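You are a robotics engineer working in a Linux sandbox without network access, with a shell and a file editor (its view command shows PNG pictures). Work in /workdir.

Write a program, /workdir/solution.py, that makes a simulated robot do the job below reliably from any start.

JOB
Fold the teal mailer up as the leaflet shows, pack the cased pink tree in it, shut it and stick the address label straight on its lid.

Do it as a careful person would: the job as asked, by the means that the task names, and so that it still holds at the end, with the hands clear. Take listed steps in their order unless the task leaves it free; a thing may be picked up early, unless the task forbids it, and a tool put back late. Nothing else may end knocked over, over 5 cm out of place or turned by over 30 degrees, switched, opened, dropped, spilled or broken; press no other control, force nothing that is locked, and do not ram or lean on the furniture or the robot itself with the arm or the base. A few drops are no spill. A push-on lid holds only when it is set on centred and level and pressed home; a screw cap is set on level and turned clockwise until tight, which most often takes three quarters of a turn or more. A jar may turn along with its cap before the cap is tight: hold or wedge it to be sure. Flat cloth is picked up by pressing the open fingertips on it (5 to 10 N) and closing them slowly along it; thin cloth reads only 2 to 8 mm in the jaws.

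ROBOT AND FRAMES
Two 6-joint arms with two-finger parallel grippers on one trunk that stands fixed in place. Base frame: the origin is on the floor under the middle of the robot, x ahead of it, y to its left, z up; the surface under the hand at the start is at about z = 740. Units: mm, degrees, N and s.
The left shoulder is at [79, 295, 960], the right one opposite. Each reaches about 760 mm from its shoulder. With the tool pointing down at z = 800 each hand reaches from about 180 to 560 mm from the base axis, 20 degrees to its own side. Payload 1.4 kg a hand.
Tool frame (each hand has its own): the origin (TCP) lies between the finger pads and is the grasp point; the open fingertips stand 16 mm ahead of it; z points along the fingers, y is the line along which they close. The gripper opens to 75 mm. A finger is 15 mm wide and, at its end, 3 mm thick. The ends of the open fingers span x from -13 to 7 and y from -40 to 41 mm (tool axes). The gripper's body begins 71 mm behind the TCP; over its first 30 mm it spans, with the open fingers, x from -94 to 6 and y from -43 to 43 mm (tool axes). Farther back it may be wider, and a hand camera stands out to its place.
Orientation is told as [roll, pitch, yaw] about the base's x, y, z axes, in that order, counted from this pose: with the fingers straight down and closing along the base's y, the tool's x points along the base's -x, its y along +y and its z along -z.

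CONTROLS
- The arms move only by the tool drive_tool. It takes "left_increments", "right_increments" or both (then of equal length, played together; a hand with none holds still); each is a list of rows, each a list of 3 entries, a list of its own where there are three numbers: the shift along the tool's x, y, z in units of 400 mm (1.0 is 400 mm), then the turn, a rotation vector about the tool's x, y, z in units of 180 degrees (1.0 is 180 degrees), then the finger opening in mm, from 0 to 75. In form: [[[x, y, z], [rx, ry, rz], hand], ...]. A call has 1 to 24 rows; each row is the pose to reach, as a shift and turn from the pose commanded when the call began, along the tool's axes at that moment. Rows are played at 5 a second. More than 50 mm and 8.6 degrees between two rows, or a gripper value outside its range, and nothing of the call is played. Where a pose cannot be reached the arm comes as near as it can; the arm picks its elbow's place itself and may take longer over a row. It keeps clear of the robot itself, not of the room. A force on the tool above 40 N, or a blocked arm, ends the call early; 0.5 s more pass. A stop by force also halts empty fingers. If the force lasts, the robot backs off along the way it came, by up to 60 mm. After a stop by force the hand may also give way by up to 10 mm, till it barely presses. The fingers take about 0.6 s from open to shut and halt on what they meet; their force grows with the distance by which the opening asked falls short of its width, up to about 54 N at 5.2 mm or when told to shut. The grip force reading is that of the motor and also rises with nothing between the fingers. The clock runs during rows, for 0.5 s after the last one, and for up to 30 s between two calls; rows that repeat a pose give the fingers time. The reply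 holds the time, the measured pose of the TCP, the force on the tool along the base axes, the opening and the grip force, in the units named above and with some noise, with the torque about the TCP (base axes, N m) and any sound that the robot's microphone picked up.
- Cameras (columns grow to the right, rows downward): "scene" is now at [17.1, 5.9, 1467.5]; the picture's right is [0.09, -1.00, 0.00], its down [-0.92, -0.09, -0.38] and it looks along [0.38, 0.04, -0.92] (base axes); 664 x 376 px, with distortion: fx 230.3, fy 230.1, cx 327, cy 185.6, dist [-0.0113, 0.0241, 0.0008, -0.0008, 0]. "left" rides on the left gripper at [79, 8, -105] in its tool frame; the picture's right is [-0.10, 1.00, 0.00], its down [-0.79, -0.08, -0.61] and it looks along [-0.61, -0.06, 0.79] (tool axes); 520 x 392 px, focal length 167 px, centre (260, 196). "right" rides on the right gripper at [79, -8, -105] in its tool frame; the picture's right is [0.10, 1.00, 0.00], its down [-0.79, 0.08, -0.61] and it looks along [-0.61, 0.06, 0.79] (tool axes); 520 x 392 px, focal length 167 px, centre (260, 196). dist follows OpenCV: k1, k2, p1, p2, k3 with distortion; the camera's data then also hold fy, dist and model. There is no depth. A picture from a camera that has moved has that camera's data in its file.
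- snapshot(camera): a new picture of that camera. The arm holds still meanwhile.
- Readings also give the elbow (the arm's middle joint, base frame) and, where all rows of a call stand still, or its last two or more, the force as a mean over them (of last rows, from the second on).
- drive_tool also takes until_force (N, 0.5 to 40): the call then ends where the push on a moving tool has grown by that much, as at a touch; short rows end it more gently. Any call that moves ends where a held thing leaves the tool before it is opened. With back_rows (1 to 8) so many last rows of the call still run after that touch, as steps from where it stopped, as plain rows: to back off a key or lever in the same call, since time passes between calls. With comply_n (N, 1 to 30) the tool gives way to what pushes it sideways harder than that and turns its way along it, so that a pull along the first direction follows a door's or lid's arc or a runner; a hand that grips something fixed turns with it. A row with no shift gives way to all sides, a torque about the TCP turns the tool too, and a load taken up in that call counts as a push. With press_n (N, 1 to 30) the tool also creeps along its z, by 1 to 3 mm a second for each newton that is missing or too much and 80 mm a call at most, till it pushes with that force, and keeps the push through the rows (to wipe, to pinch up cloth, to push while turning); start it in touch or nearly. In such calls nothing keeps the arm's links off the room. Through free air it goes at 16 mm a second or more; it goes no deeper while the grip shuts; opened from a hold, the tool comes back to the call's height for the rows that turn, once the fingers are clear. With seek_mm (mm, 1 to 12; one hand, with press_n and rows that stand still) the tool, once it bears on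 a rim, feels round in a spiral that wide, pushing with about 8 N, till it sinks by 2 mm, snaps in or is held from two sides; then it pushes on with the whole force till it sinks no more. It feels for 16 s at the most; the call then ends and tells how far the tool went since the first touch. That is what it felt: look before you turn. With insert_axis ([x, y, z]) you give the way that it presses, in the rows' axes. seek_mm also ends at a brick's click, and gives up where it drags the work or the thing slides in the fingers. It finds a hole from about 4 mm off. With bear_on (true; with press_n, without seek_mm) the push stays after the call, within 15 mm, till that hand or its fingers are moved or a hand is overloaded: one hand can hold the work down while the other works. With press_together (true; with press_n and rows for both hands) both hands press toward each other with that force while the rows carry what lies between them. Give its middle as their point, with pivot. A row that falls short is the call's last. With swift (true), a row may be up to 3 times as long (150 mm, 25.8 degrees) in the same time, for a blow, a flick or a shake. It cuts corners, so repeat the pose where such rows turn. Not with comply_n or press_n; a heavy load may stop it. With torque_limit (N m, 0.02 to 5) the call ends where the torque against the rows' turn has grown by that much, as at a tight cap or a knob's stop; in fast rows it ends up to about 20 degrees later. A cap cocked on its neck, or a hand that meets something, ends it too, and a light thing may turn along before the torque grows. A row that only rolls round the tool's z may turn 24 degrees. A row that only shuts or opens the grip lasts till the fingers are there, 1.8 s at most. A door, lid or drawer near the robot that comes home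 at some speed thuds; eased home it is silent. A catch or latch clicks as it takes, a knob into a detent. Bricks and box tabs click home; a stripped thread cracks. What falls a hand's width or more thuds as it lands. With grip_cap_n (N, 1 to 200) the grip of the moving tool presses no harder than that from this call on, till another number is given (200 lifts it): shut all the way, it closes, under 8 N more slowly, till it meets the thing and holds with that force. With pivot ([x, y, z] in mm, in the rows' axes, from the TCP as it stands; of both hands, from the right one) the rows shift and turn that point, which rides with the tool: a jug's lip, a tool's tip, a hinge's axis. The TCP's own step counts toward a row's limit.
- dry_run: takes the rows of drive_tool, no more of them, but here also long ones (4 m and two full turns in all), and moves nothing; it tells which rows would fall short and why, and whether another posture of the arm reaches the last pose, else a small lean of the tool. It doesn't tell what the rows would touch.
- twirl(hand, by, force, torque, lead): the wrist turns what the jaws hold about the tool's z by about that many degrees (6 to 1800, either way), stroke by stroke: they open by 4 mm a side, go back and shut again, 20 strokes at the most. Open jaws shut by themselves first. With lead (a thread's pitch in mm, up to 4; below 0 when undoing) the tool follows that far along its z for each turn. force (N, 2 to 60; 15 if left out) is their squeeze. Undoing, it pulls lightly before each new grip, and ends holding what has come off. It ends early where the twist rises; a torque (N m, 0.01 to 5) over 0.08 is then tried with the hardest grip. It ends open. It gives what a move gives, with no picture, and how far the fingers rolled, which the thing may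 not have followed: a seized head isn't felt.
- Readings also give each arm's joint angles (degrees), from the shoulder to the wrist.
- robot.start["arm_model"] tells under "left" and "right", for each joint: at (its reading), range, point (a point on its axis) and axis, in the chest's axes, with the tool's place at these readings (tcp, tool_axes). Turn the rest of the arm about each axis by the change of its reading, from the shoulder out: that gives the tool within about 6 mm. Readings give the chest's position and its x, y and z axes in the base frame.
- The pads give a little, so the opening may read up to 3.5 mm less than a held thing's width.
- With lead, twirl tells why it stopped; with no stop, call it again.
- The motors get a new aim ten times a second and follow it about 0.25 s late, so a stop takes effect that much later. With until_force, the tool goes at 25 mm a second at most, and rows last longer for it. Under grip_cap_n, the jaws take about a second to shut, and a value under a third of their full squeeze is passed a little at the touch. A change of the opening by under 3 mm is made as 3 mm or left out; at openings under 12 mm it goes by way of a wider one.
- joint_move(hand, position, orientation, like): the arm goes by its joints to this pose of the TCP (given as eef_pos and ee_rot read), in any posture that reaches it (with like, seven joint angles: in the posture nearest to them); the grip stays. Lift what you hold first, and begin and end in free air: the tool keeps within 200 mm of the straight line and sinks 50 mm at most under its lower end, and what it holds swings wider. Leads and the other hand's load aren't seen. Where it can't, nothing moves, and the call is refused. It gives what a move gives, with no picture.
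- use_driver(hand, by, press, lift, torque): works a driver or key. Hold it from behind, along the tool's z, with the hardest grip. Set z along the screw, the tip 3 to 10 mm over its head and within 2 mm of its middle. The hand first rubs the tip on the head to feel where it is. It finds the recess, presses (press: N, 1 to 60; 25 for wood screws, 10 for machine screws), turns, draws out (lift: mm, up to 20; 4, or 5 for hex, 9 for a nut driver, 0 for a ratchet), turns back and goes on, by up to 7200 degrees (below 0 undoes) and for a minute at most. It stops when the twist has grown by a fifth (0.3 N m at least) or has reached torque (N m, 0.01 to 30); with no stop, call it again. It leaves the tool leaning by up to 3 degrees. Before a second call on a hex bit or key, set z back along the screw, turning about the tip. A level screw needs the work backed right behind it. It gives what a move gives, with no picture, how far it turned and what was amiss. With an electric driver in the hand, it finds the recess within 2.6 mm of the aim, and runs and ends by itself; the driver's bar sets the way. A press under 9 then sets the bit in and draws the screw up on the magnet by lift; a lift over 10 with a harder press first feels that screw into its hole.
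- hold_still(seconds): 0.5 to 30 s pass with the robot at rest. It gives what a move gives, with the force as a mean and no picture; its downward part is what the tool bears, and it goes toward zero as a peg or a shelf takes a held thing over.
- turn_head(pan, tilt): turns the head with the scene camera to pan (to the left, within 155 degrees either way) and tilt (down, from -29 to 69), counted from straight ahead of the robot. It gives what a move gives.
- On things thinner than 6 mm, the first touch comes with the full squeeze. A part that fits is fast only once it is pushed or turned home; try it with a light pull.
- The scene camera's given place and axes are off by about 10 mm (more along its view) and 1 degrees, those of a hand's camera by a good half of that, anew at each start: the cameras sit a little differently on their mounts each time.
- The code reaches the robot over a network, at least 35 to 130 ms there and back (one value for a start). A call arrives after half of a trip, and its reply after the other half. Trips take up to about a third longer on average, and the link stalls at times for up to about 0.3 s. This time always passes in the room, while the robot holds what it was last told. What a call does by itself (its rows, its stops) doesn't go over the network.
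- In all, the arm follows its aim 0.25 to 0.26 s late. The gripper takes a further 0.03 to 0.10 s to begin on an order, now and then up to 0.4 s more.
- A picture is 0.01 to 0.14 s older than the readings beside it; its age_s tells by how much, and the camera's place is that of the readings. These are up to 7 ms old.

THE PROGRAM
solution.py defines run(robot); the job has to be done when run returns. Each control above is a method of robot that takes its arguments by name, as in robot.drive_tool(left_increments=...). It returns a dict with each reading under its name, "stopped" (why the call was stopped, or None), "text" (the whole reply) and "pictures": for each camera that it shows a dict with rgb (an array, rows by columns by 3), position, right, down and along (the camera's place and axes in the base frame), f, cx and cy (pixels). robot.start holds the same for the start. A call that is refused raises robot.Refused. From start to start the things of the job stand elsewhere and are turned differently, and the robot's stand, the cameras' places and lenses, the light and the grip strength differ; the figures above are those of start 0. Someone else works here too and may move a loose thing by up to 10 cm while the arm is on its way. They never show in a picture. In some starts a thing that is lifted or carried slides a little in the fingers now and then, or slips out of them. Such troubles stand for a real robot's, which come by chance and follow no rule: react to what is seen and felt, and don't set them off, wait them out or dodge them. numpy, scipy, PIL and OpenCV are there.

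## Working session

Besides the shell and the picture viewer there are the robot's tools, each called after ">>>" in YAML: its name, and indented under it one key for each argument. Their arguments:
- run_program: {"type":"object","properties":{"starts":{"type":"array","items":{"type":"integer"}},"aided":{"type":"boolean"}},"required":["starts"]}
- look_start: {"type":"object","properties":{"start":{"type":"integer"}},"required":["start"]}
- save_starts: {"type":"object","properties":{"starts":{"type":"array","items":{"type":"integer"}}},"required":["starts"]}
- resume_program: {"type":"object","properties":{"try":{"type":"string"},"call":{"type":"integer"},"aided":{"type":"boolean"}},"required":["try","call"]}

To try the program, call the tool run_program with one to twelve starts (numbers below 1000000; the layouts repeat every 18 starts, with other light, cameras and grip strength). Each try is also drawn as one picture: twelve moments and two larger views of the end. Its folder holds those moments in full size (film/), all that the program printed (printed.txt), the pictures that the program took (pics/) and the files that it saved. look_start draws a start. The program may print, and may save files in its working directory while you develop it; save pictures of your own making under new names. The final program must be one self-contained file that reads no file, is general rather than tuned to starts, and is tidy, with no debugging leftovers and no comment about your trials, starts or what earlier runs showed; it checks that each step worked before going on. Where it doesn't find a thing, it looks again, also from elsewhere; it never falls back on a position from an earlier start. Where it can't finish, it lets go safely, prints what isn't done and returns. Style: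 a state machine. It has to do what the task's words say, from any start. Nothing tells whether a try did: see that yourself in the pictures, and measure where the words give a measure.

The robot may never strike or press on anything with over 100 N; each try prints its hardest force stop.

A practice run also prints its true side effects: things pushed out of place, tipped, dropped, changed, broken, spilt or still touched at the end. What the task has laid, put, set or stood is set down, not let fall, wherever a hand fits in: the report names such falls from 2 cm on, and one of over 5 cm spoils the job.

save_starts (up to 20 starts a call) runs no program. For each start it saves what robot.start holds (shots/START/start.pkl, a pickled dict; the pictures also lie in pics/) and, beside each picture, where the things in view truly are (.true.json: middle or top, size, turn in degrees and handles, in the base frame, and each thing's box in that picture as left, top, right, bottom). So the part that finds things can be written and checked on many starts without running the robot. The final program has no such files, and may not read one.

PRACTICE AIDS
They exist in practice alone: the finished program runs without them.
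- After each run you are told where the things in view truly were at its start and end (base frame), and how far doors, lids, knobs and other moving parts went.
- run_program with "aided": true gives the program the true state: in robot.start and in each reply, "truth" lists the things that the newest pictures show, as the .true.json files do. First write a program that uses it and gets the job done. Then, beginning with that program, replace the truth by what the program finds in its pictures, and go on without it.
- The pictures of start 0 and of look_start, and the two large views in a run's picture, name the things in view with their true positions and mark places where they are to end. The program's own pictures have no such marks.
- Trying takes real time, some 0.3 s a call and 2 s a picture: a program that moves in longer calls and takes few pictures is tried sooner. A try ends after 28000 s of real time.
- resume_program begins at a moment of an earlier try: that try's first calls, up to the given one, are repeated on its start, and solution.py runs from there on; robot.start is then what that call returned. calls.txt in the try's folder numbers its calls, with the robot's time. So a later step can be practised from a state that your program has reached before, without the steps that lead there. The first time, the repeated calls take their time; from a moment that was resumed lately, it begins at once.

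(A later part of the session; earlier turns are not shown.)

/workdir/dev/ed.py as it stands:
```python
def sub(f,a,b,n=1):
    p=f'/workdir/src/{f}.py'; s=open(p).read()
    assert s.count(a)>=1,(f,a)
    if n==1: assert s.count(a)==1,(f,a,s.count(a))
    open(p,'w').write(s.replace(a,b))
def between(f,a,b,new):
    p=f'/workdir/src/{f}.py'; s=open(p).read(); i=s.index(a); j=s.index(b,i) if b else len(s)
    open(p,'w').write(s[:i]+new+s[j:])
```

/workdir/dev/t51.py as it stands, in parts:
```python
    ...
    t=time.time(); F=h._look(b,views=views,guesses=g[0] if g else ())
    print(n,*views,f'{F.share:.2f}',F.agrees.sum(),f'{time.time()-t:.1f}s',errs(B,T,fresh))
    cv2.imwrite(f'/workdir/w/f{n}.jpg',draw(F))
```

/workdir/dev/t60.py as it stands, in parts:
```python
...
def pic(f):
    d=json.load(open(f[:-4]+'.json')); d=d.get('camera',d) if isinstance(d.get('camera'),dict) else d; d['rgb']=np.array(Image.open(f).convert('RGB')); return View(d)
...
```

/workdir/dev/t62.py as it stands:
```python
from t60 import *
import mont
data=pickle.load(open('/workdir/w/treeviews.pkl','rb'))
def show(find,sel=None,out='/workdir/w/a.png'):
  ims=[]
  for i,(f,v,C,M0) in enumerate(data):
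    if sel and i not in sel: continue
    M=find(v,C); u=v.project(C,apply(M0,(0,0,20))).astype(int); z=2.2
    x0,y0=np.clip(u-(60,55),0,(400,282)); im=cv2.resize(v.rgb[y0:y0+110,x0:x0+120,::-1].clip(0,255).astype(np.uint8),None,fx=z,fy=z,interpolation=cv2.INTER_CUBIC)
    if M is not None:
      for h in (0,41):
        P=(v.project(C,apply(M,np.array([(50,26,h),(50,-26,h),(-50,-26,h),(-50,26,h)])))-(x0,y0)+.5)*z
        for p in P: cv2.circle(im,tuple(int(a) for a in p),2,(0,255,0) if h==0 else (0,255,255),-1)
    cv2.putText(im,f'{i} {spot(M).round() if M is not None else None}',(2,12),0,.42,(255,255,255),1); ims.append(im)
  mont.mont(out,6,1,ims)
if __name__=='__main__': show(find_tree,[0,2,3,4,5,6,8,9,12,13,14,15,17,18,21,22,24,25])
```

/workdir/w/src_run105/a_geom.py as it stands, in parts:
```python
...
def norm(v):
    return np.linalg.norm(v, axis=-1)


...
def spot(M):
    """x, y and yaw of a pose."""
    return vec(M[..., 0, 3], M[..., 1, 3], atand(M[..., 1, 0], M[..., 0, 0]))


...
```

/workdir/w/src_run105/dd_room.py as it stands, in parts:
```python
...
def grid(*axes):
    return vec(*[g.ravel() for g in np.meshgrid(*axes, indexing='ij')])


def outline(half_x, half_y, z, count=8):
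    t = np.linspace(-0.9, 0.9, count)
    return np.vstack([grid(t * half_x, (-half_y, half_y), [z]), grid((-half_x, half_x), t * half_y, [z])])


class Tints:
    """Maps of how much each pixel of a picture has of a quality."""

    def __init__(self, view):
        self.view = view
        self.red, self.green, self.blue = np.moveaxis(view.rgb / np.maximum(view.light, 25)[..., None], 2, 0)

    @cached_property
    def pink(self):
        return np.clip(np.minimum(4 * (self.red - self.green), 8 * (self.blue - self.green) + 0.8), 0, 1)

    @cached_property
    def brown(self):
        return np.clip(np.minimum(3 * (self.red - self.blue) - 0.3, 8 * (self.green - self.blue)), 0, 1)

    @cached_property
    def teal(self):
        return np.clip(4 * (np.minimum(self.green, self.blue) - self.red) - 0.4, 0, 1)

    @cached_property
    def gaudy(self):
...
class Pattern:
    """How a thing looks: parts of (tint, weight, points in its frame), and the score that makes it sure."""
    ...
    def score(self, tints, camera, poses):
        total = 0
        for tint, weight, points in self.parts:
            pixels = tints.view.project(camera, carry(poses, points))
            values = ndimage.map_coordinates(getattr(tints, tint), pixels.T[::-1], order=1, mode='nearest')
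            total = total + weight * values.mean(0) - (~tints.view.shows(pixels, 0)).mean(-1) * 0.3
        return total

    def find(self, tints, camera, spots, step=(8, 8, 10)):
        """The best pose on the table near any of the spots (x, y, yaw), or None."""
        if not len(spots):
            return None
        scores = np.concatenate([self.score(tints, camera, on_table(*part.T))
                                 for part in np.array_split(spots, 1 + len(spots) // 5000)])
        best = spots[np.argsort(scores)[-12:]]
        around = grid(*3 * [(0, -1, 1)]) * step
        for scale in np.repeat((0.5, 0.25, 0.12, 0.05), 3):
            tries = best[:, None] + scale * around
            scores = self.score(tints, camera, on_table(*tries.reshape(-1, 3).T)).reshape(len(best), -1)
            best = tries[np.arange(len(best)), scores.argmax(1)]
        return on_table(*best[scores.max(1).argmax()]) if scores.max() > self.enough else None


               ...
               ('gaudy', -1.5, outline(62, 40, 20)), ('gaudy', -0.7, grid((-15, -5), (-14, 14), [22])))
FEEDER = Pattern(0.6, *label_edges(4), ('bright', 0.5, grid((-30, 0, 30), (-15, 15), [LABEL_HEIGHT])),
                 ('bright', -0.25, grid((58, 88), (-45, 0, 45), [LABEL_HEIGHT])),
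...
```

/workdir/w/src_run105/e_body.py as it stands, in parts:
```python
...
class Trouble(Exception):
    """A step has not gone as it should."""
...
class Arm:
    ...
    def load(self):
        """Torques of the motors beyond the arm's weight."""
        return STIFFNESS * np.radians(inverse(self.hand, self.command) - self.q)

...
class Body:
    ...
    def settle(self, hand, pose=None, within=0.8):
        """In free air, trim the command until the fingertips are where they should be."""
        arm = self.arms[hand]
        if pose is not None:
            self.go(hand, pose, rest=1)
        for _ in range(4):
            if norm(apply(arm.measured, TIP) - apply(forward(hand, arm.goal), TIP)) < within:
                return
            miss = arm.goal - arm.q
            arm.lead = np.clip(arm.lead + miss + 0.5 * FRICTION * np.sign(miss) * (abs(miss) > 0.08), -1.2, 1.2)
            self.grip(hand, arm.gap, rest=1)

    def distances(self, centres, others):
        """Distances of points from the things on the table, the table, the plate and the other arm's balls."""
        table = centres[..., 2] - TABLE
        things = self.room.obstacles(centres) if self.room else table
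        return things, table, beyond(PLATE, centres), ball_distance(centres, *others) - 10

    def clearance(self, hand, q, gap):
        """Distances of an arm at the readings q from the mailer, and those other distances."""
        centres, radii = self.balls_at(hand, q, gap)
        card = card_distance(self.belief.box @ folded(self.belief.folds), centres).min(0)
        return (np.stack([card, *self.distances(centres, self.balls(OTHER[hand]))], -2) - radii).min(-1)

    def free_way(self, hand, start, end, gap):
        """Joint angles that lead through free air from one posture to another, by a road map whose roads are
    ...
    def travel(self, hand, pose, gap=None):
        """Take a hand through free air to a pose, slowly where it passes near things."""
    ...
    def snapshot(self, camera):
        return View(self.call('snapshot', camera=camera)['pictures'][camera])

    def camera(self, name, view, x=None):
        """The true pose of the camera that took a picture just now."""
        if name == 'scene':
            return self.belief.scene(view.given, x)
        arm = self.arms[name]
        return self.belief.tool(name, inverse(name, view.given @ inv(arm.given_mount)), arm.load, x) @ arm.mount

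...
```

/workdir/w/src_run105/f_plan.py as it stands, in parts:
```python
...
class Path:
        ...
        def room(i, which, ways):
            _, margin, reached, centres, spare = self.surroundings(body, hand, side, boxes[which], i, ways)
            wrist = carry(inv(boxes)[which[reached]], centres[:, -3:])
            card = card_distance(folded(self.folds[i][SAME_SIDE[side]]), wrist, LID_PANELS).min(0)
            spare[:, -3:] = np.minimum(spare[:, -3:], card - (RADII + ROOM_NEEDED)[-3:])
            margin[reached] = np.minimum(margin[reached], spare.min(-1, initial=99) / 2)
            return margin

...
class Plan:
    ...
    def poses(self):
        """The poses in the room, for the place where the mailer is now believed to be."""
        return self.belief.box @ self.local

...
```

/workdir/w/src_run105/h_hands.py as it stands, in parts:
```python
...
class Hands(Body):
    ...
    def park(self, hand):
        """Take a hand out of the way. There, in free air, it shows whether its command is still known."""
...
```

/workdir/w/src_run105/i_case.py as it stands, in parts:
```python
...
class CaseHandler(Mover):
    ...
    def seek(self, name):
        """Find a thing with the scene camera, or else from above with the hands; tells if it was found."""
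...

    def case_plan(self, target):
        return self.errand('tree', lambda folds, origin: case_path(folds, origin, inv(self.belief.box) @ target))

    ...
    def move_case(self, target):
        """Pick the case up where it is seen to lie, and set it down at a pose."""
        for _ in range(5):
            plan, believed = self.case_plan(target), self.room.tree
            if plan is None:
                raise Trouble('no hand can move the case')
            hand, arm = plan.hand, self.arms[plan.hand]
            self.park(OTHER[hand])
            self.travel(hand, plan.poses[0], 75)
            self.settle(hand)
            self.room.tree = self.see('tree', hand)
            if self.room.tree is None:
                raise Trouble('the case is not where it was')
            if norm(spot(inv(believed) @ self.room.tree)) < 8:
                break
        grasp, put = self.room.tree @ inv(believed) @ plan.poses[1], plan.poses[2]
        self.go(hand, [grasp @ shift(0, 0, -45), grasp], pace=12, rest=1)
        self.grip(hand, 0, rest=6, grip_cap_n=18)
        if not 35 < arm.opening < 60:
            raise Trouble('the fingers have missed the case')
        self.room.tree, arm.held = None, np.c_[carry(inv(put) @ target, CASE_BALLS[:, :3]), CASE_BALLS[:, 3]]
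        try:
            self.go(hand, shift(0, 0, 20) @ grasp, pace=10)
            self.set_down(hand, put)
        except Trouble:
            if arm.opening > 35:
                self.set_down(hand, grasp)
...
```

```bash
cd /workdir; awk '$1>=752 && $1<=824' runs/105_start3/log.txt | grep -v 'travel<' | grep -v '^[0-9]* r ' | cut -c1-200; echo; awk '$1>=530 && $1<=565' runs/105_start12/log.txt | grep -v 'travel<' | grep -v '^[0-9]* r ' | cut -c1-200
```

```text
759 LOOK left 0.76 277 0.2s front 90/90 back 59/61 Lfear 77/77 Lbear 76/76 Linner 24/24 Rfear 77/79 Rbear 76/77 Rinner 25/26 Rwing ?/4 box 401 0 -20
760 l [-10.5 223.3 32.7] err [-1.0 2.7 0.5] rot [1 -0 0] F [7 4 -2] gap 34>33.5 0N settle<approach
761 l [-11.0 207.4 19.9] err [-1.5 2.9 -1.3] rot [0 0 0] F [-3 -6 1] gap 34>33.5 0N settle<roll_top
762 l [-8.7 204.5 22.6] err [0.8 -0.0 1.4] rot [-0 -0 0] F [-3 -6 1] gap 34>33.5 0N settle<roll_top
763 l [-8.2 204.2 22.4] err [1.3 -0.3 1.3] rot [-0 -0 0] F [-2 -4 0] gap 34>33.5 0N settle<roll_top
764 l [-9.2 204.4 21.6] err [0.3 -0.1 0.4] rot [0 -0 -0] F [-1 -3 -0] gap 34>33.5 0N settle<roll_top
765 LOOK left 0.74 281 0.2s front 90/91 back 59/61 Lfear 77/77 Lbear 76/76 Linner 24/25 Rfear 77/79 Rbear 76/78 Rinner 25/27 Rwing ?/4 box 401 0 -20
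766 l [-6.7 153.2 8.2] err [2.8 6.8 -0.4] rot [0 -0 0] F [-8 -10 3] gap 9>9.1 0N roll_top<fold
767 l [-6.8 153.5 7.6] err [2.7 5.1 1.8] rot [0 -1 0] F [-2 -4 -1] gap 0>2.5 52N roll_top<fold
768 l [-6.7 146.1 8.6] err [2.7 1.2 4.9] rot [-0 -1 -0] F [5 -3 -10] gap 0>2.4 52N roll_top<fold
770 l [-7.3 148.6 17.6] err [2.2 4.5 -1.4] rot [1 -1 -0] F [-1 -1 2] gap 0>2.3 52N roll_top<fold
771 l [-9.3 143.4 28.0] err [0.2 5.4 -5.0] rot [0 -0 -0] F [4 -4 6] gap 0>2.3 52N strive<roll_top
772 l [-9.1 142.5 30.1] err [0.4 4.5 -2.9] rot [1 -0 -0] F [3 -4 6] gap 0>2.3 52N strive<roll_top
773 l [-7.8 141.4 33.5] err [1.7 3.4 0.6] rot [1 -0 -0] F [-0 -3 5] gap 0>2.3 52N strive<roll_top
774 l [-6.7 128.0 50.0] err [2.8 -0.4 5.2] rot [0 -0 -1] F [2 -4 1] gap 0>2.2 52N strive<roll_top
775 l [-6.9 119.1 56.3] err [2.5 1.3 3.4] rot [0 -1 -1] F [6 -7 1] gap 0>2.2 52N strive<roll_top
776 l [-5.8 142.7 35.4] err [3.7 5.5 0.7] rot [1 -1 -0] F [-4 -0 1] gap 0>2.2 52N roll_top<fold
777 l [-5.9 142.7 35.0] err [3.5 5.4 0.3] rot [1 -1 -0] F [-4 -1 1] gap 24>24.2 0N roll_top<fold
778 l [-8.6 138.6 103.8] err [0.9 3.8 -0.9] rot [0 0 0] F [-3 -1 1] gap 24>24.2 0N roll_top<fold
779 LOOK left 0.83 375 1.2s front 89/88 back 59/61 lid ?/-3 Lfear 81/78 Lbear 76/75 Louter 24/18 Ltop 51/67 Linner 20/10 Rfear 77/79 Rbear 76/78 Rinner 25/26 Rwing ?/4 box 402 -2 -20
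787 LOOK scene left right 0.89 1377 5.6s front ?/82 back ?/60 Lfear ?/78 Lbear ?/75 Louter ?/25 Ltop ?/26 Linner ?/45 Rfear ?/79 Rbear ?/78 Rinner 25/27 Rwing 4/5 box 405 0 -20
789 LOOK right 0.74 210 0.2s front 81/82 back 59/60 Lfear 77/78 Lbear 76/75 Louter 24/25 Ltop ?/26 Linner ?/45 Rfear 77/80 Rbear 76/78 Rinner 25/27 Rwing 4/5 box 405 1 -20
799 LOOK left 0.77 400 0.6s front 89/88 back 59/59 Lfear 76/75 Lbear 76/74 Louter 15/16 Ltop 51/26 Linner 20/44 Rfear 77/80 Rbear 76/78 Rinner 25/27 Rwing ?/4 box 406 -1 -21
800 l [-56.0 184.1 66.3] err [1.6 4.3 -0.7] rot [0 -0 0] F [-2 -3 -1] gap 75>75.0 0N settle<approach
801 l [-57.7 180.1 65.3] err [-0.2 0.2 -1.7] rot [0 0 0] F [-3 -3 1] gap 75>75.0 0N settle<approach
802 l [-56.8 180.1 67.6] err [0.8 0.3 0.6] rot [-0 -0 -0] F [-3 -4 1] gap 75>75.0 0N settle<approach
803 l [-19.2 132.9 19.6] err [0.9 5.5 0.9] rot [0 -0 0] F [-4 -5 -0] gap 75>75.0 0N close_side<fold
804 l [-18.6 127.4 30.9] err [1.4 8.0 -4.6] rot [1 -0 0] F [-5 -6 4] gap 75>75.0 0N strive<close_side
805 l [-18.3 126.3 34.0] err [3.2 6.4 -1.5] rot [1 -1 0] F [-4 -5 4] gap 75>75.0 0N strive<close_side
806 l [-16.9 118.9 42.1] err [4.4 -1.3 6.6] rot [-1 -1 -0] F [-0 -3 2] gap 75>75.0 0N strive<close_side
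807 l [-17.1 106.7 51.2] err [2.8 -1.1 2.9] rot [-1 -1 -1] F [-4 -5 3] gap 75>75.0 0N strive<close_side
808 l [-16.7 94.4 57.0] err [3.2 -0.3 1.7] rot [-0 -1 -0] F [-3 -4 2] gap 75>75.0 0N strive<close_side
809 l [-16.7 80.9 59.1] err [3.2 1.1 1.4] rot [0 -1 -0] F [-4 -4 1] gap 75>75.0 0N strive<close_side
810 l [-16.0 94.4 49.4] err [3.9 4.1 1.1] rot [1 -1 0] F [-1 -3 -1] gap 48>47.9 1N reach<close_side
811 l [-14.2 91.9 53.6] err [5.0 0.6 6.7] rot [-0 -1 -0] F [1 -3 -1] gap 46>47.6 0N reach<close_side
812 l [-13.6 93.4 61.4] err [6.0 1.9 16.1] rot [-0 -2 -0] F [6 -5 -9] gap 46>47.5 0N reach<close_side
813 l [-13.5 94.0 57.7] err [5.7 2.4 12.4] rot [-0 -1 -0] F [4 -4 -10] gap 46>47.4 0N reach<close_side
814 l [-13.9 94.8 54.7] err [5.3 3.1 9.5] rot [-0 -1 1] F [3 -4 -11] gap 46>47.4 0N reach<close_side
815 l [-14.1 94.9 52.9] err [5.2 3.2 7.7] rot [-1 -1 1] F [4 -4 -12] gap 46>47.5 0N reach<close_side
816 l [-9.9 90.5 46.6] err [9.4 -4.8 14.4] rot [-3 -2 0] F [2 -3 -17] gap 46>47.6 0N reach<close_side
817 l [-10.0 91.3 46.0] err [9.1 -4.0 13.7] rot [-3 -2 0] F [4 -4 -17] gap 39>45.0 21N reach<close_side
818 l [-10.0 91.4 46.1] err [9.1 -3.9 13.8] rot [-2 -2 0] F [3 -4 -17] gap 39>44.8 25N reach<close_side
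819 l [-9.9 91.5 46.1] err [9.2 -3.8 13.8] rot [-2 -2 0] F [3 -4 -17] gap 39>44.8 24N reach<close_side
820 l [-9.3 93.2 46.2] err [9.8 -7.4 23.0] rot [-3 -2 0] F [5 -2 -23] gap 39>44.5 24N reach<close_side
821 l [-9.2 93.1 46.2] err [9.8 -7.5 22.9] rot [-3 -2 0] F [6 -2 -23] gap 29>44.4 22N reach<close_side
822 l [-9.1 93.3 46.2] err [9.8 -7.3 22.9] rot [-3 -2 0] F [4 -2 -23] gap 29>44.4 23N reach<close_side
823 l [-9.1 93.3 46.2] err [9.8 -7.3 22.9] rot [-3 -2 0] F [4 -2 -23] gap 29>44.4 22N reach<close_side

539 LOOK left 0.77 281 0.2s front 90/89 back 71/71 Lfear 76/76 Lbear 75/77 Linner 24/25 Lwing ?/3 Rfear 76/79 Rbear 76/78 Rinner 25/24 box 440 103 10
540 l [-10.0 220.5 30.0] err [-0.6 -0.0 -2.2] rot [-0 0 -0] F [-3 -3 2] gap 34>34.6 0N settle<approach
541 l [-10.2 204.0 20.2] err [-0.7 -0.6 -1.0] rot [-0 0 -0] F [-2 -3 0] gap 34>34.6 0N settle<roll_top
542 l [-10.1 204.2 19.7] err [-0.7 -0.3 -1.5] rot [-0 0 -0] F [-4 -4 3] gap 34>34.6 0N settle<roll_top
543 l [-9.9 204.5 21.0] err [-0.5 -0.1 -0.2] rot [0 -0 0] F [-2 -2 2] gap 34>34.6 0N settle<roll_top
544 LOOK left 0.78 287 1.0s front 90/100 back 71/70 Lfear 76/76 Lbear 75/74 Linner 24/26 Rfear 76/79 Rbear 76/76 Rinner 25/13 box 437 101 11
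545 l [-8.0 150.4 8.4] err [1.5 4.0 -0.2] rot [-0 0 0] F [-2 -6 -1] gap 9>9.6 0N roll_top<fold
546 l [-7.6 150.5 7.7] err [1.9 2.2 1.9] rot [-0 -1 -0] F [0 -3 -1] gap 0>2.4 60N roll_top<fold
547 l [-9.0 145.0 8.6] err [0.5 0.1 4.8] rot [-1 0 0] F [2 -4 -12] gap 0>2.9 60N roll_top<fold
549 l [-8.4 146.6 17.9] err [1.0 2.5 -1.1] rot [1 -0 0] F [-1 0 2] gap 0>2.4 60N roll_top<fold
550 l [-9.5 141.4 28.7] err [0.0 3.5 -4.3] rot [1 0 -0] F [-0 -2 4] gap 0>2.2 60N strive<roll_top
551 l [-9.1 140.4 30.0] err [0.4 2.5 -3.0] rot [1 0 -0] F [-2 -1 4] gap 0>2.2 60N strive<roll_top
552 l [-8.2 127.0 46.8] err [1.3 -1.4 2.0] rot [-0 0 -0] F [0 -4 1] gap 0>2.2 60N strive<roll_top
553 l [-9.2 116.6 54.9] err [0.3 -1.2 2.0] rot [-0 -0 -0] F [5 -7 0] gap 0>2.2 60N strive<roll_top
554 l [-7.7 139.4 34.3] err [1.7 2.2 -0.4] rot [1 -0 -0] F [-2 1 1] gap 0>2.2 61N roll_top<fold
555 l [-9.4 139.5 33.5] err [0.1 2.3 -1.2] rot [0 -0 -0] F [2 -2 2] gap 24>24.2 0N roll_top<fold
556 l [-9.7 135.4 101.9] err [-0.2 0.6 -2.8] rot [0 -0 -0] F [2 -2 4] gap 24>24.2 0N roll_top<fold
557 LOOK left 0.62 270 4.3s front 89/89 back 71/72 Lfear 81/79 Lbear 75/76 Louter 25/24 Ltop 56/52 Linner 13/19 Rfear 76/79 Rbear 76/74 Rinner ?/10 box 438 100 10
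565 LOOK scene left right 0.81 1169 9.8s front ?/80 back ?/74 Lfear 77/75 Lbear ?/75 Louter ?/23 Ltop 56/52 Linner 13/21 Rfear ?/79 Rbear ?/76 Rinner ?/28 box 434 102 11
```

```bash
cd /workdir; sed -n 105,301p src/c_sight.py
```

```text
                u, n, _ = view.across(nominal @ nudge(d), points, tangents, outward)
                rise = -fall(profiles(view.light, u, n, offsets))
                edge = u + n * peak(rise, rise.argmax(1), offsets)[:, None]
                found.append((view, points, edge, n, rise.max(1) > 20))

            def misses(d):
                return np.concatenate([np.where(seen, ((view.project(nominal @ nudge(d), p) - edge) * n).sum(1), 9)
                                       for view, p, edge, n, seen in found])

            d = least_squares(lambda d: np.r_[misses(d), d[3:] / 0.4], d, loss='cauchy',
                              f_scale=max(0.3, reach / 8), max_nfev=12).x
        return np.mean(abs(misses(d)) < 0.7), nominal @ nudge(d)

    share, mount = max((attempt(np.array([0, 0, z, 0, 0, 0.0])) for z in (-12, 0, 12)), key=lambda a: a[0])
    return mount, share


# ---------------------------------------------------------------------------
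# Fitting the mailer's rims to a picture
# ---------------------------------------------------------------------------

def ray_entry(planes, eye, rays):
    """Where rays enter a convex body, in ray lengths (inf for a miss), and by which plane."""
    slope = rays @ planes[:, :3].T
    t = -(planes[:, 3] + planes[:, :3] @ eye) / np.where(slope == 0, 1e-12, slope)
    inward, leave = np.where(slope < 0, t, -np.inf), np.where(slope >= 0, t, np.inf).min(1)
    enter = inward.max(1)
    return np.where((enter < leave) & (leave > 0), enter, np.inf), inward.argmax(1)


def first_card(frames, eye, points):
    """Along rays through points: distance (1 at the point), the panel met, and if by a face."""
    depth, which, face = np.full(len(points), np.inf), np.full(len(points), -1), np.zeros(len(points), bool)
    for i, (panel, M) in enumerate(zip(PANELS, frames)):
        t, plane = ray_entry(panel.planes, apply(inv(M), eye), (points - eye) @ M[:3, :3])
        nearer = t < depth
        depth[nearer], which[nearer], face[nearer] = t[nearer], i, plane[nearer] < 2
    return depth, which, face


def behind_balls(eye, points, centres, radii):
    rays, offsets = unit(points - eye), centres - eye
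    outside = norm(offsets) > radii + 8
    offsets, radii = offsets[outside], radii[outside]
    along = rays @ offsets.T
    return ((along > 0) & (along < norm(points - eye)[:, None] + radii)
            & (norm(offsets) ** 2 - along ** 2 < (radii + 2) ** 2)).any(1)


class Rims:
    """The rims that a camera, posed in the mailer's frame, ought to show: steps from teal to something else,
    and lines where a cut edge looks thin and has teal on both sides."""

    def __init__(self, view, camera, folds, balls):
        self.view, self.camera, self.frames = view, camera, folded(folds)
        eye, M = camera[:3, 3], self.frames[RIM_PANEL]
        middle, face = apply(M, RIM + (0, 0, CARD / 2)), M[:, :3, 2]
        outward, rays = np.einsum('nij,nj->ni', M[:, :3, :3], RIM_NORMAL), unit(middle - eye)
        tangent = np.cross(face, outward)
        aside = np.cross(tangent, rays)
        u, n, scale = view.across(camera, middle, tangent, unit(aside))
        k = np.flatnonzero(view.shows(u) & (apply(inv(camera), middle)[:, 2] > 20) & (norm(aside) > 0.3))
        k = k[~behind_balls(eye, middle[k], *balls)]
        middle, face, pixel, panel = middle[k], face[k], unit(aside[k]) / scale[k, None], RIM_PANEL[k]
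        cut, slant = (outward[k] * rays[k]).sum(1) < 0, (face * unit(pixel)).sum(1)
        sides = np.array([-1, 1])[:, None, None]
        corners = middle + face * CARD / 2 * np.where(cut, sides[..., 0] * np.sign(slant),
                                                      -np.sign((face * rays[k]).sum(1)))[..., None]
        probes = np.stack([corners + 2.2 * sides * pixel, corners - 1.1 * sides * pixel])
        depth, which, teal = (a.reshape(2, 2, -1) for a in first_card(self.frames, eye, probes.reshape(-1, 3)))
        lit, width = teal[0] & ((which[0] == panel) | (depth[0] > 0.99)), cut * abs(slant) * CARD * scale[k]
        line = lit.all(0) & (0.35 < width) & (width < 2) & ~RIM_ON_CREASE[k] & ~RIM_IN_SLOT[k]
        step = (lit & ~line & (depth[1] > np.where(RIM_ON_CREASE[k], 9, 0.97))
                & (~teal[1] | RIM_IN_SLOT[k] & (scale[k] > 0.6) & (which[0] == panel)))
        chosen = np.vstack([step, line])
        self.points = np.concatenate([corners, middle[None]])[chosen]
        self.normals = np.stack([n[k], -n[k], n[k]])[chosen]
        self.panel, self.is_line = np.tile(panel, (3, 1))[chosen], chosen.nonzero()[0] == 2
        self.pixels = view.project(camera, self.points)

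    def jacobian(self, about):
        """Pixels that each sample moves outward as the camera is nudged, and as the creases turn."""
        slope = vec(*[100 * ((self.view.project(self.camera, self.points + 0.01 * e) - self.pixels)
                             * self.normals).sum(1) for e in np.eye(3)])
        creases = [np.cross(self.points - apply(M, panel.pivot), slope) @ (M[:3, :3] @ panel.axis)
                   for panel, M in zip(PANELS, self.frames)]
        return (np.c_[-slope, -np.radians(np.cross(self.points - about, slope))],
                np.radians(vec(*creases)) * RIDES_ON[self.panel])

    def search(self, reach):
        """Offsets to the nearest clear step or line, and where there is one."""
        if not len(reach):
            return reach, reach > 0
        offsets = np.arange(-np.ceil(reach.max()) - 4, np.ceil(reach.max()) + 4.1, 0.5)
        teal, light = (profiles(image, self.pixels, self.normals, offsets)
                       for image in (self.view.teal, self.view.light))
        share, inside = teal / np.maximum(light, 12), np.roll(teal, 4, 1)
        banks = np.minimum(np.roll(share, 4, 1), np.roll(share, -4, 1))
        outside = np.minimum(np.roll(teal, -2, 1), np.roll(teal, -4, 1))
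        lines = self.is_line[:, None]
        signal = np.where(lines, (np.roll(share, 4, 1) + np.roll(share, -4, 1)) / 2 - share, fall(teal))
        strength = np.where(lines, 3 * signal / np.maximum(banks, 0.1), 2 * signal / np.maximum(inside, 1))
        clear = np.where(lines, (banks > 0.4) & (share < 0.88 * banks),
                         (inside > np.maximum(0.4 * np.roll(light, 4, 1), 8)) & (outside < 0.62 * inside))
        clear &= ((signal >= np.roll(signal, 1, 1)) & (signal > np.roll(signal, -1, 1)) & (strength > 0.3)
                  & (abs(offsets) <= reach[:, None]))
        score = clear * np.minimum(strength, 1) * np.exp(-1.4 * (offsets / reach[:, None]) ** 2)
        return peak(signal, score.argmax(1), offsets), score.max(1) > 0


class Shot:
    """A picture, its camera's pose in the mailer's frame, and balls that hide things; some ride with the camera."""

    def __init__(self, view, camera, centres, radii, riding):
        self.view, self.camera, self.centres, self.radii, self.riding = view, camera, centres, radii, riding
        self.about = apply(camera, (0, 0, 120))

    def rims(self, change, folds):
        moved = nudge(change, self.about)
        centres = np.where(self.riding[:, None], apply(moved, self.centres), self.centres)
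        return Rims(self.view, moved @ self.camera, folds, (centres, self.radii))


class Fit:
    """The change of the crease angles and of each camera's pose that best explains the pictures."""

    def __init__(self, shots, folds, prior, rounds=8):
        self.shots, self.change, doubt, known = shots, np.zeros(len(prior)), prior, inv(prior)
        for _ in range(rounds):
            self.folds, self.moves = folds + self.change[:len(folds)], self.change[len(folds):].reshape(-1, 6)
            self.rims = [shot.rims(move, self.folds) for shot, move in zip(shots, self.moves)]
            parts = [rims.jacobian(shot.about + move[:3]) for rims, shot, move in zip(self.rims, shots, self.moves)]
            cameras, creases = zip(*parts)
            J = np.c_[np.vstack(creases), block_diag(*cameras)]
            reach = np.clip(2.5 * np.sqrt((J @ doubt * J).sum(1)), 2, 45)
            reaches = np.split(reach, np.cumsum([len(rims.panel) for rims in self.rims]))
            offset, found = map(np.concatenate, zip(*[rims.search(r) for rims, r in zip(self.rims, reaches)]))
            step = np.zeros(len(prior))
            for narrow in (0.6, 0.36, 0.24, 0.15, 0.12, 0.12):
                width = np.maximum(reach * narrow, 0.6)
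                weight = found / (1 + ((offset - J @ step) / width) ** 2) ** 2 / (4 * width ** 2)
                information = (J.T * weight) @ J + known
                step = np.linalg.solve(information, (J.T * weight) @ offset - known @ self.change)
            self.change, self.spread = self.change + step, inv(information)
            doubt = 3 * self.spread + 0.3 * doubt
        self.panel = np.concatenate([rims.panel for rims in self.rims])
        self.agrees = found & (abs(offset - J @ step) < 1.2)
        self.share, self.merit = self.agrees.sum() / max(len(self.agrees), 1), merit(self.agrees)
        self.good = self.share > 0.55 and self.agrees.sum() > 30

    def suspects(self, loose):
        """Those of the loose creases whose panels are not seen where they should be, the worst first."""
        agree, ought = (np.bincount(self.panel, weights, len(PANELS)) for weights in (self.agrees, None))
        lack = (0.6 * ought - agree) * loose
        return [i for i in np.argsort(-lack) if lack[i] > 3]

    def scan(self, crease):
        """The angle of one crease at which most rims agree with the pictures."""
        def worth(angle):
            folds = np.where(np.arange(len(PANELS)) == crease, angle, self.folds)
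            rims = [shot.rims(move, folds) for shot, move in zip(self.shots, self.moves)]
            return merit(np.concatenate([r.search(np.full(len(r.panel), 3.0))[1] for r in rims]))

        return max(np.arange(max(self.folds[crease] - 60, -12), min(self.folds[crease] + 61, 125), 5), key=worth)


def merit(agrees):
    return agrees.sum() - 0.7 * (~agrees).sum()


def top_view(view, camera, image, cells, height=TABLE):
    """An image laid flat on a level plane, and where the picture covers it."""
    pixels = view.project(camera, vec(cells[..., 0], cells[..., 1], height))
    return sample(image, pixels), view.shows(pixels, 1)


def find_mailer(view, camera, folds, balls, guess=(380, 0, 0), reach=180):
    """Pose of the mailer: its outline, as the camera casts it on the table, is tried at every place and turn."""
    cell, half, eye = 5.0, 70, camera[:3, 3]
    cells = vec(*np.meshgrid(np.arange(-200, 1050, cell), np.arange(-700, 700, cell), indexing='ij'), TABLE)
    share, covered = top_view(view, camera, view.teal / np.maximum(view.light, 20), cells)
    unseen = ~covered | (cells[..., 0] < 185) | behind_balls(eye, cells.reshape(-1, 3), *balls).reshape(covered.shape)
    evidence = np.where(unseen, 0, np.where(share > 0.4, 1, -1)).astype(np.float32)
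    frames, best = folded(folds), (-np.inf, guess)
    for turns in (np.arange(-reach, reach, 4), np.arange(-8, 9, 2)):
        x, y, middle = best[1]
        for yaw in middle + turns:
            stencil = np.zeros(2 * [2 * half + 1], np.uint8)
            for panel, M in zip(PANELS, on_table(x, y, yaw) @ frames):
                rays = carry(M, panel.corners) - eye
                corners = (eye + rays * (TABLE - eye[2]) / rays[:, 2:] - (x, y, 0))[:, 1::-1] / cell + half
                cv2.fillConvexPoly(stencil, np.rint(16 * corners).astype(np.int32), 1, shift=4)
            stencil = 2.0 * stencil - cv2.dilate(stencil, np.ones((7, 7), np.uint8))
            score = cv2.matchTemplate(evidence, stencil.astype(np.float32), cv2.TM_CCORR) / abs(stencil).sum()
            i, j = np.unravel_index(score.argmax(), score.shape)
            best = max(best, (score[i, j], np.r_[cells[i + half, j + half, :2], yaw]), key=lambda b: b[0])
    return on_table(*best[1])
```

```bash
cd /workdir; ls runs/105_start3/fit8[2-9]*.jpg runs/105_start3/fit10[6-8]*.jpg; python3 - <<'E'
import cv2,numpy as np
o=[]
for n in (834,888,1078):
    im=cv2.imread(f'/workdir/runs/105_start3/fit{n}.jpg'); o.append(cv2.resize(np.hstack([im[200:620,450:950],im[0:420,1328+200:1328+900],im[0:420,1328+1040+100:1328+1040+800]]),None,fx=.8,fy=.8))
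cv2.imwrite('/workdir/w/a.png',np.vstack(o))
E
```

```text
runs/105_start3/fit1078.jpg
runs/105_start3/fit1081.jpg
runs/105_start3/fit834.jpg
runs/105_start3/fit837.jpg
runs/105_start3/fit850.jpg
runs/105_start3/fit853.jpg
runs/105_start3/fit863.jpg
runs/105_start3/fit888.jpg
runs/105_start3/fit891.jpg
```

View /workdir/w/a.png

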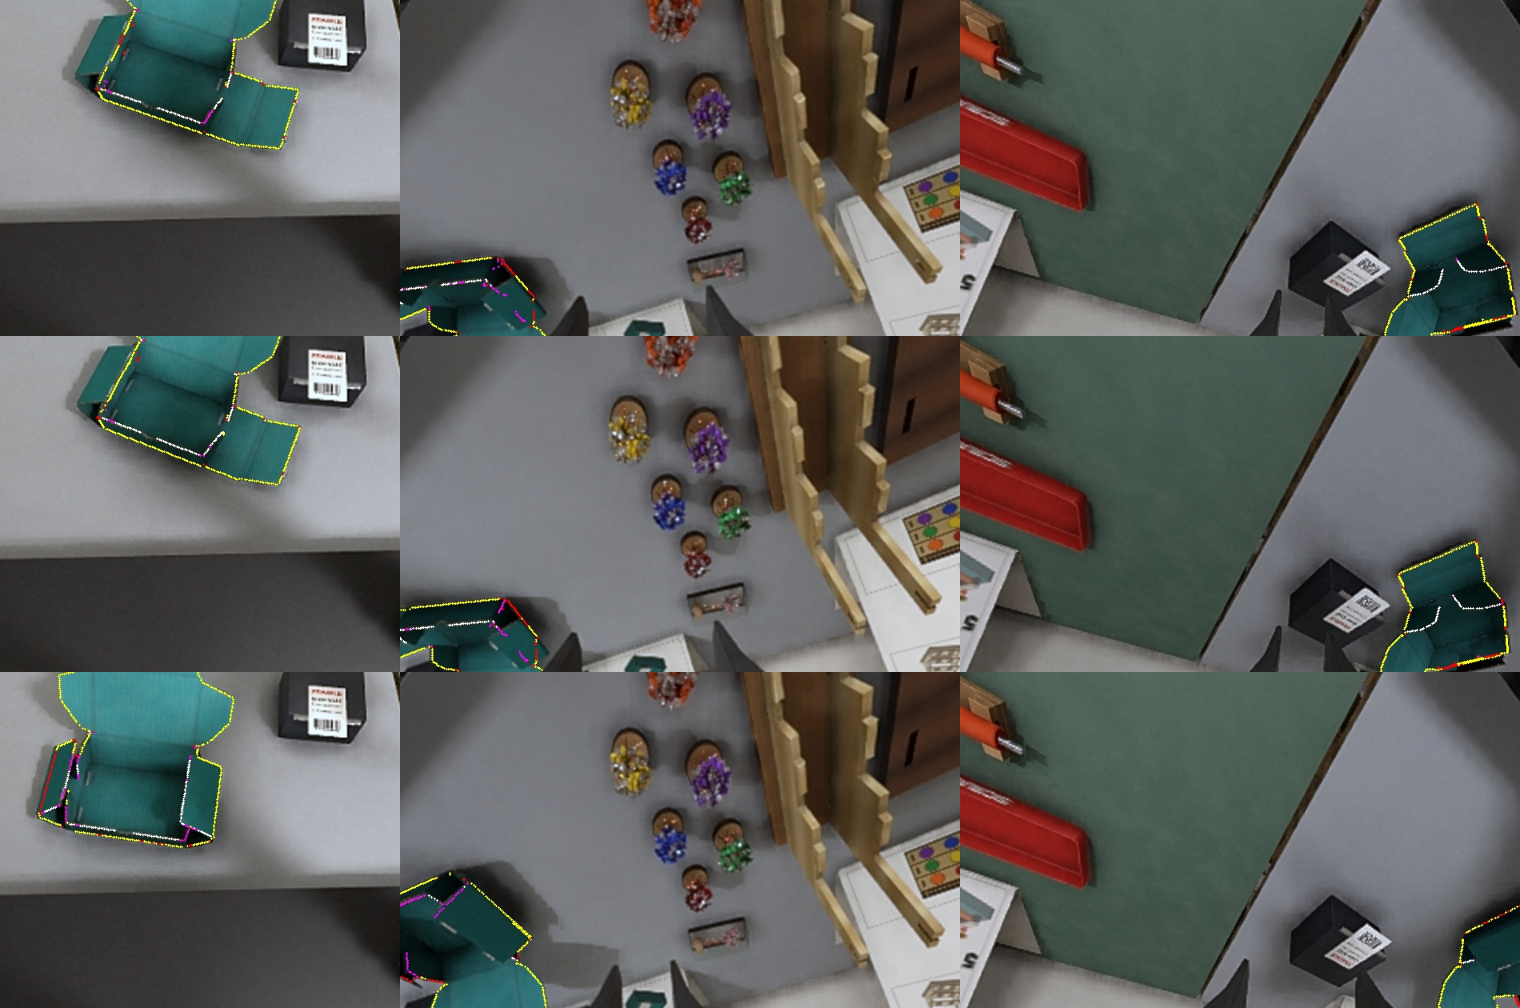

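```bash
cd /workdir; cp -r src w/src_ctx11; cat dev/ed.py; cat > dev/e110.py <<'E'
from ed import *
# case finder
sub('dd_room','''    @cached_property
    def line(self):''','''    @cached_property
    def dark(self):
        return np.clip(2.2 - 4 * self.view.rgb.max(2) / np.percentile(self.view.light, 65), 0, 1)

    @cached_property
    def line(self):''')
sub('dd_room','''FEEDER = Pattern(0.6,''','''TREE_NEARBY = Pattern(0.9, *TREE.parts[:2], ('gaudy', -1.5, outline(56, 32, 0)),
                      *[('dark', 1.2, outline(49.5, 25.5, z, 12)) for z in (2, 6)],
                      *[('dark', -0.87, outline(*size, 12)) for size in ((52, 28, -2), (46, 22, 11), (54, 30, 10))])
FEEDER = Pattern(0.6,''')
sub('dd_room','best = spots[np.argsort(scores)[-12:]]','best = spots[np.argsort(scores)[-36:]]')
sub('dd_room','''    def case_plan''','''    def case_plan''',0) if 0 else 0
between('i_case','''        for _ in range(5):
            plan, believed''','''        grasp, put =''','''        for _ in range(4):
            plan, believed = self.case_plan(target), self.room.tree
            if plan is None:
                raise Trouble('no hand can move the case')
            hand, arm = plan.hand, self.arms[plan.hand]
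            self.park(OTHER[hand])
            self.travel(hand, plan.poses[0], 75)
            self.settle(hand, within=3)
            view = self.snapshot(hand)
            near = spot(believed) + grid(*2 * [np.arange(-100, 101, 5)], np.arange(-30, 31, 6))
            seen = TREE_NEARBY.find(Tints(view), self.camera(hand, view), near, (5, 5, 6))
            if seen is not None and norm(spot(inv(believed) @ seen)) < 20:
                self.room.tree = seen
                break
            self.shunned.append(plan.local[1])
            if not self.seek('tree'):
                raise Trouble('the case is gone')
        else:
            raise Trouble('the case is not where it was')
''')
sub('i_case','35 < arm.opening < 60','35 < arm.opening < 66')
E
cd dev; python3 e110.py; sed -n '/def move_case/,/def set_down/p' ../src/i_case.py
cat > t63.py <<'E'
from t62 import *
b=pickle.load(open('/workdir/runs/105_start0/ck47.pkl','rb')); f='/workdir/runs/105_start0/pics/064_left.png'; v=pic(f)
for a in b.arms.values(): a.command=a.measured
data[1]=(f,v,b.camera('left',v),b.room.tree)
bel={0:(336,345,153),1:(336,345,153),2:(501,256,-70),3:(501,256,-70),4:(416,351,-179),5:(416,351,-179),6:(416,351,-179),8:(416,351,-179),9:(650,440,-150),12:(386,399,-164),13:(605,460,180),14:(500,256,-70),15:(500,256,-70),17:(568,177,-117),18:(608,268,-118),21:(608,268,-118),22:(608,268,-118),25:(608,268,-118)}
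it=iter(bel)
def find(view,camera):
    t=time.time(); tints=Tints(view); near = np.array(bel[next(it)]) + grid(*2 * [np.arange(-100, 101, 5)], np.arange(-30, 31, 6))
    M=TREE_NEARBY.find(tints,camera,near,(5,5,6))
    print(None if M is None else TREE_NEARBY.score(tints,camera,M[None]).round(2).tolist(),f'{time.time()-t:.1f}s',end='; ')
    return M
show(find,list(bel))
E
export OMP_NUM_THREADS=1 OPENBLAS_NUM_THREADS=1; python3 t63.py
```

```text
def sub(f,a,b,n=1):
    p=f'/workdir/src/{f}.py'; s=open(p).read()
    assert s.count(a)>=1,(f,a)
    if n==1: assert s.count(a)==1,(f,a,s.count(a))
    open(p,'w').write(s.replace(a,b))
def between(f,a,b,new):
    p=f'/workdir/src/{f}.py'; s=open(p).read(); i=s.index(a); j=s.index(b,i) if b else len(s)
    open(p,'w').write(s[:i]+new+s[j:])
    def move_case(self, target):
        """Pick the case up where it is seen to lie, and set it down at a pose."""
        for _ in range(4):
            plan, believed = self.case_plan(target), self.room.tree
            if plan is None:
                raise Trouble('no hand can move the case')
            hand, arm = plan.hand, self.arms[plan.hand]
            self.park(OTHER[hand])
            self.travel(hand, plan.poses[0], 75)
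            self.settle(hand, within=3)
            view = self.snapshot(hand)
            near = spot(believed) + grid(*2 * [np.arange(-100, 101, 5)], np.arange(-30, 31, 6))
            seen = TREE_NEARBY.find(Tints(view), self.camera(hand, view), near, (5, 5, 6))
            if seen is not None and norm(spot(inv(believed) @ seen)) < 20:
                self.room.tree = seen
                break
            self.shunned.append(plan.local[1])
            if not self.seek('tree'):
                raise Trouble('the case is gone')
        else:
            raise Trouble('the case is not where it was')
        grasp, put = self.room.tree @ inv(believed) @ plan.poses[1], plan.poses[2]
        self.go(hand, [grasp @ shift(0, 0, -45), grasp], pace=12, rest=1)
        self.grip(hand, 0, rest=6, grip_cap_n=18)
        if not 35 < arm.opening < 66:
            raise Trouble('the fingers have missed the case')
        self.room.tree, arm.held = None, np.c_[carry(inv(put) @ target, CASE_BALLS[:, :3]), CASE_BALLS[:, 3]]
        try:
            self.go(hand, shift(0, 0, 20) @ grasp, pace=10)
            self.set_down(hand, put)
        except Trouble:
            if arm.opening > 35:
                self.set_down(hand, grasp)
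            raise
        finally:
            arm.held = arm.held[:0]
        self.room.tree = target

    def set_down(self, hand, pose):
[1.45] 1.1s; [1.34] 1.1s; [1.58] 1.0s; [1.57] 1.0s; [1.35] 1.1s; [1.66] 1.1s; [1.21] 1.2s; [1.29] 1.1s; [1.68] 1.1s; [1.53] 1.1s; [1.56] 1.0s; [1.72] 1.0s; [1.7] 1.0s; [1.21] 1.0s; [1.75] 1.0s; [1.73] 1.0s; [1.48] 1.0s; [1.56] 1.0s; 
```

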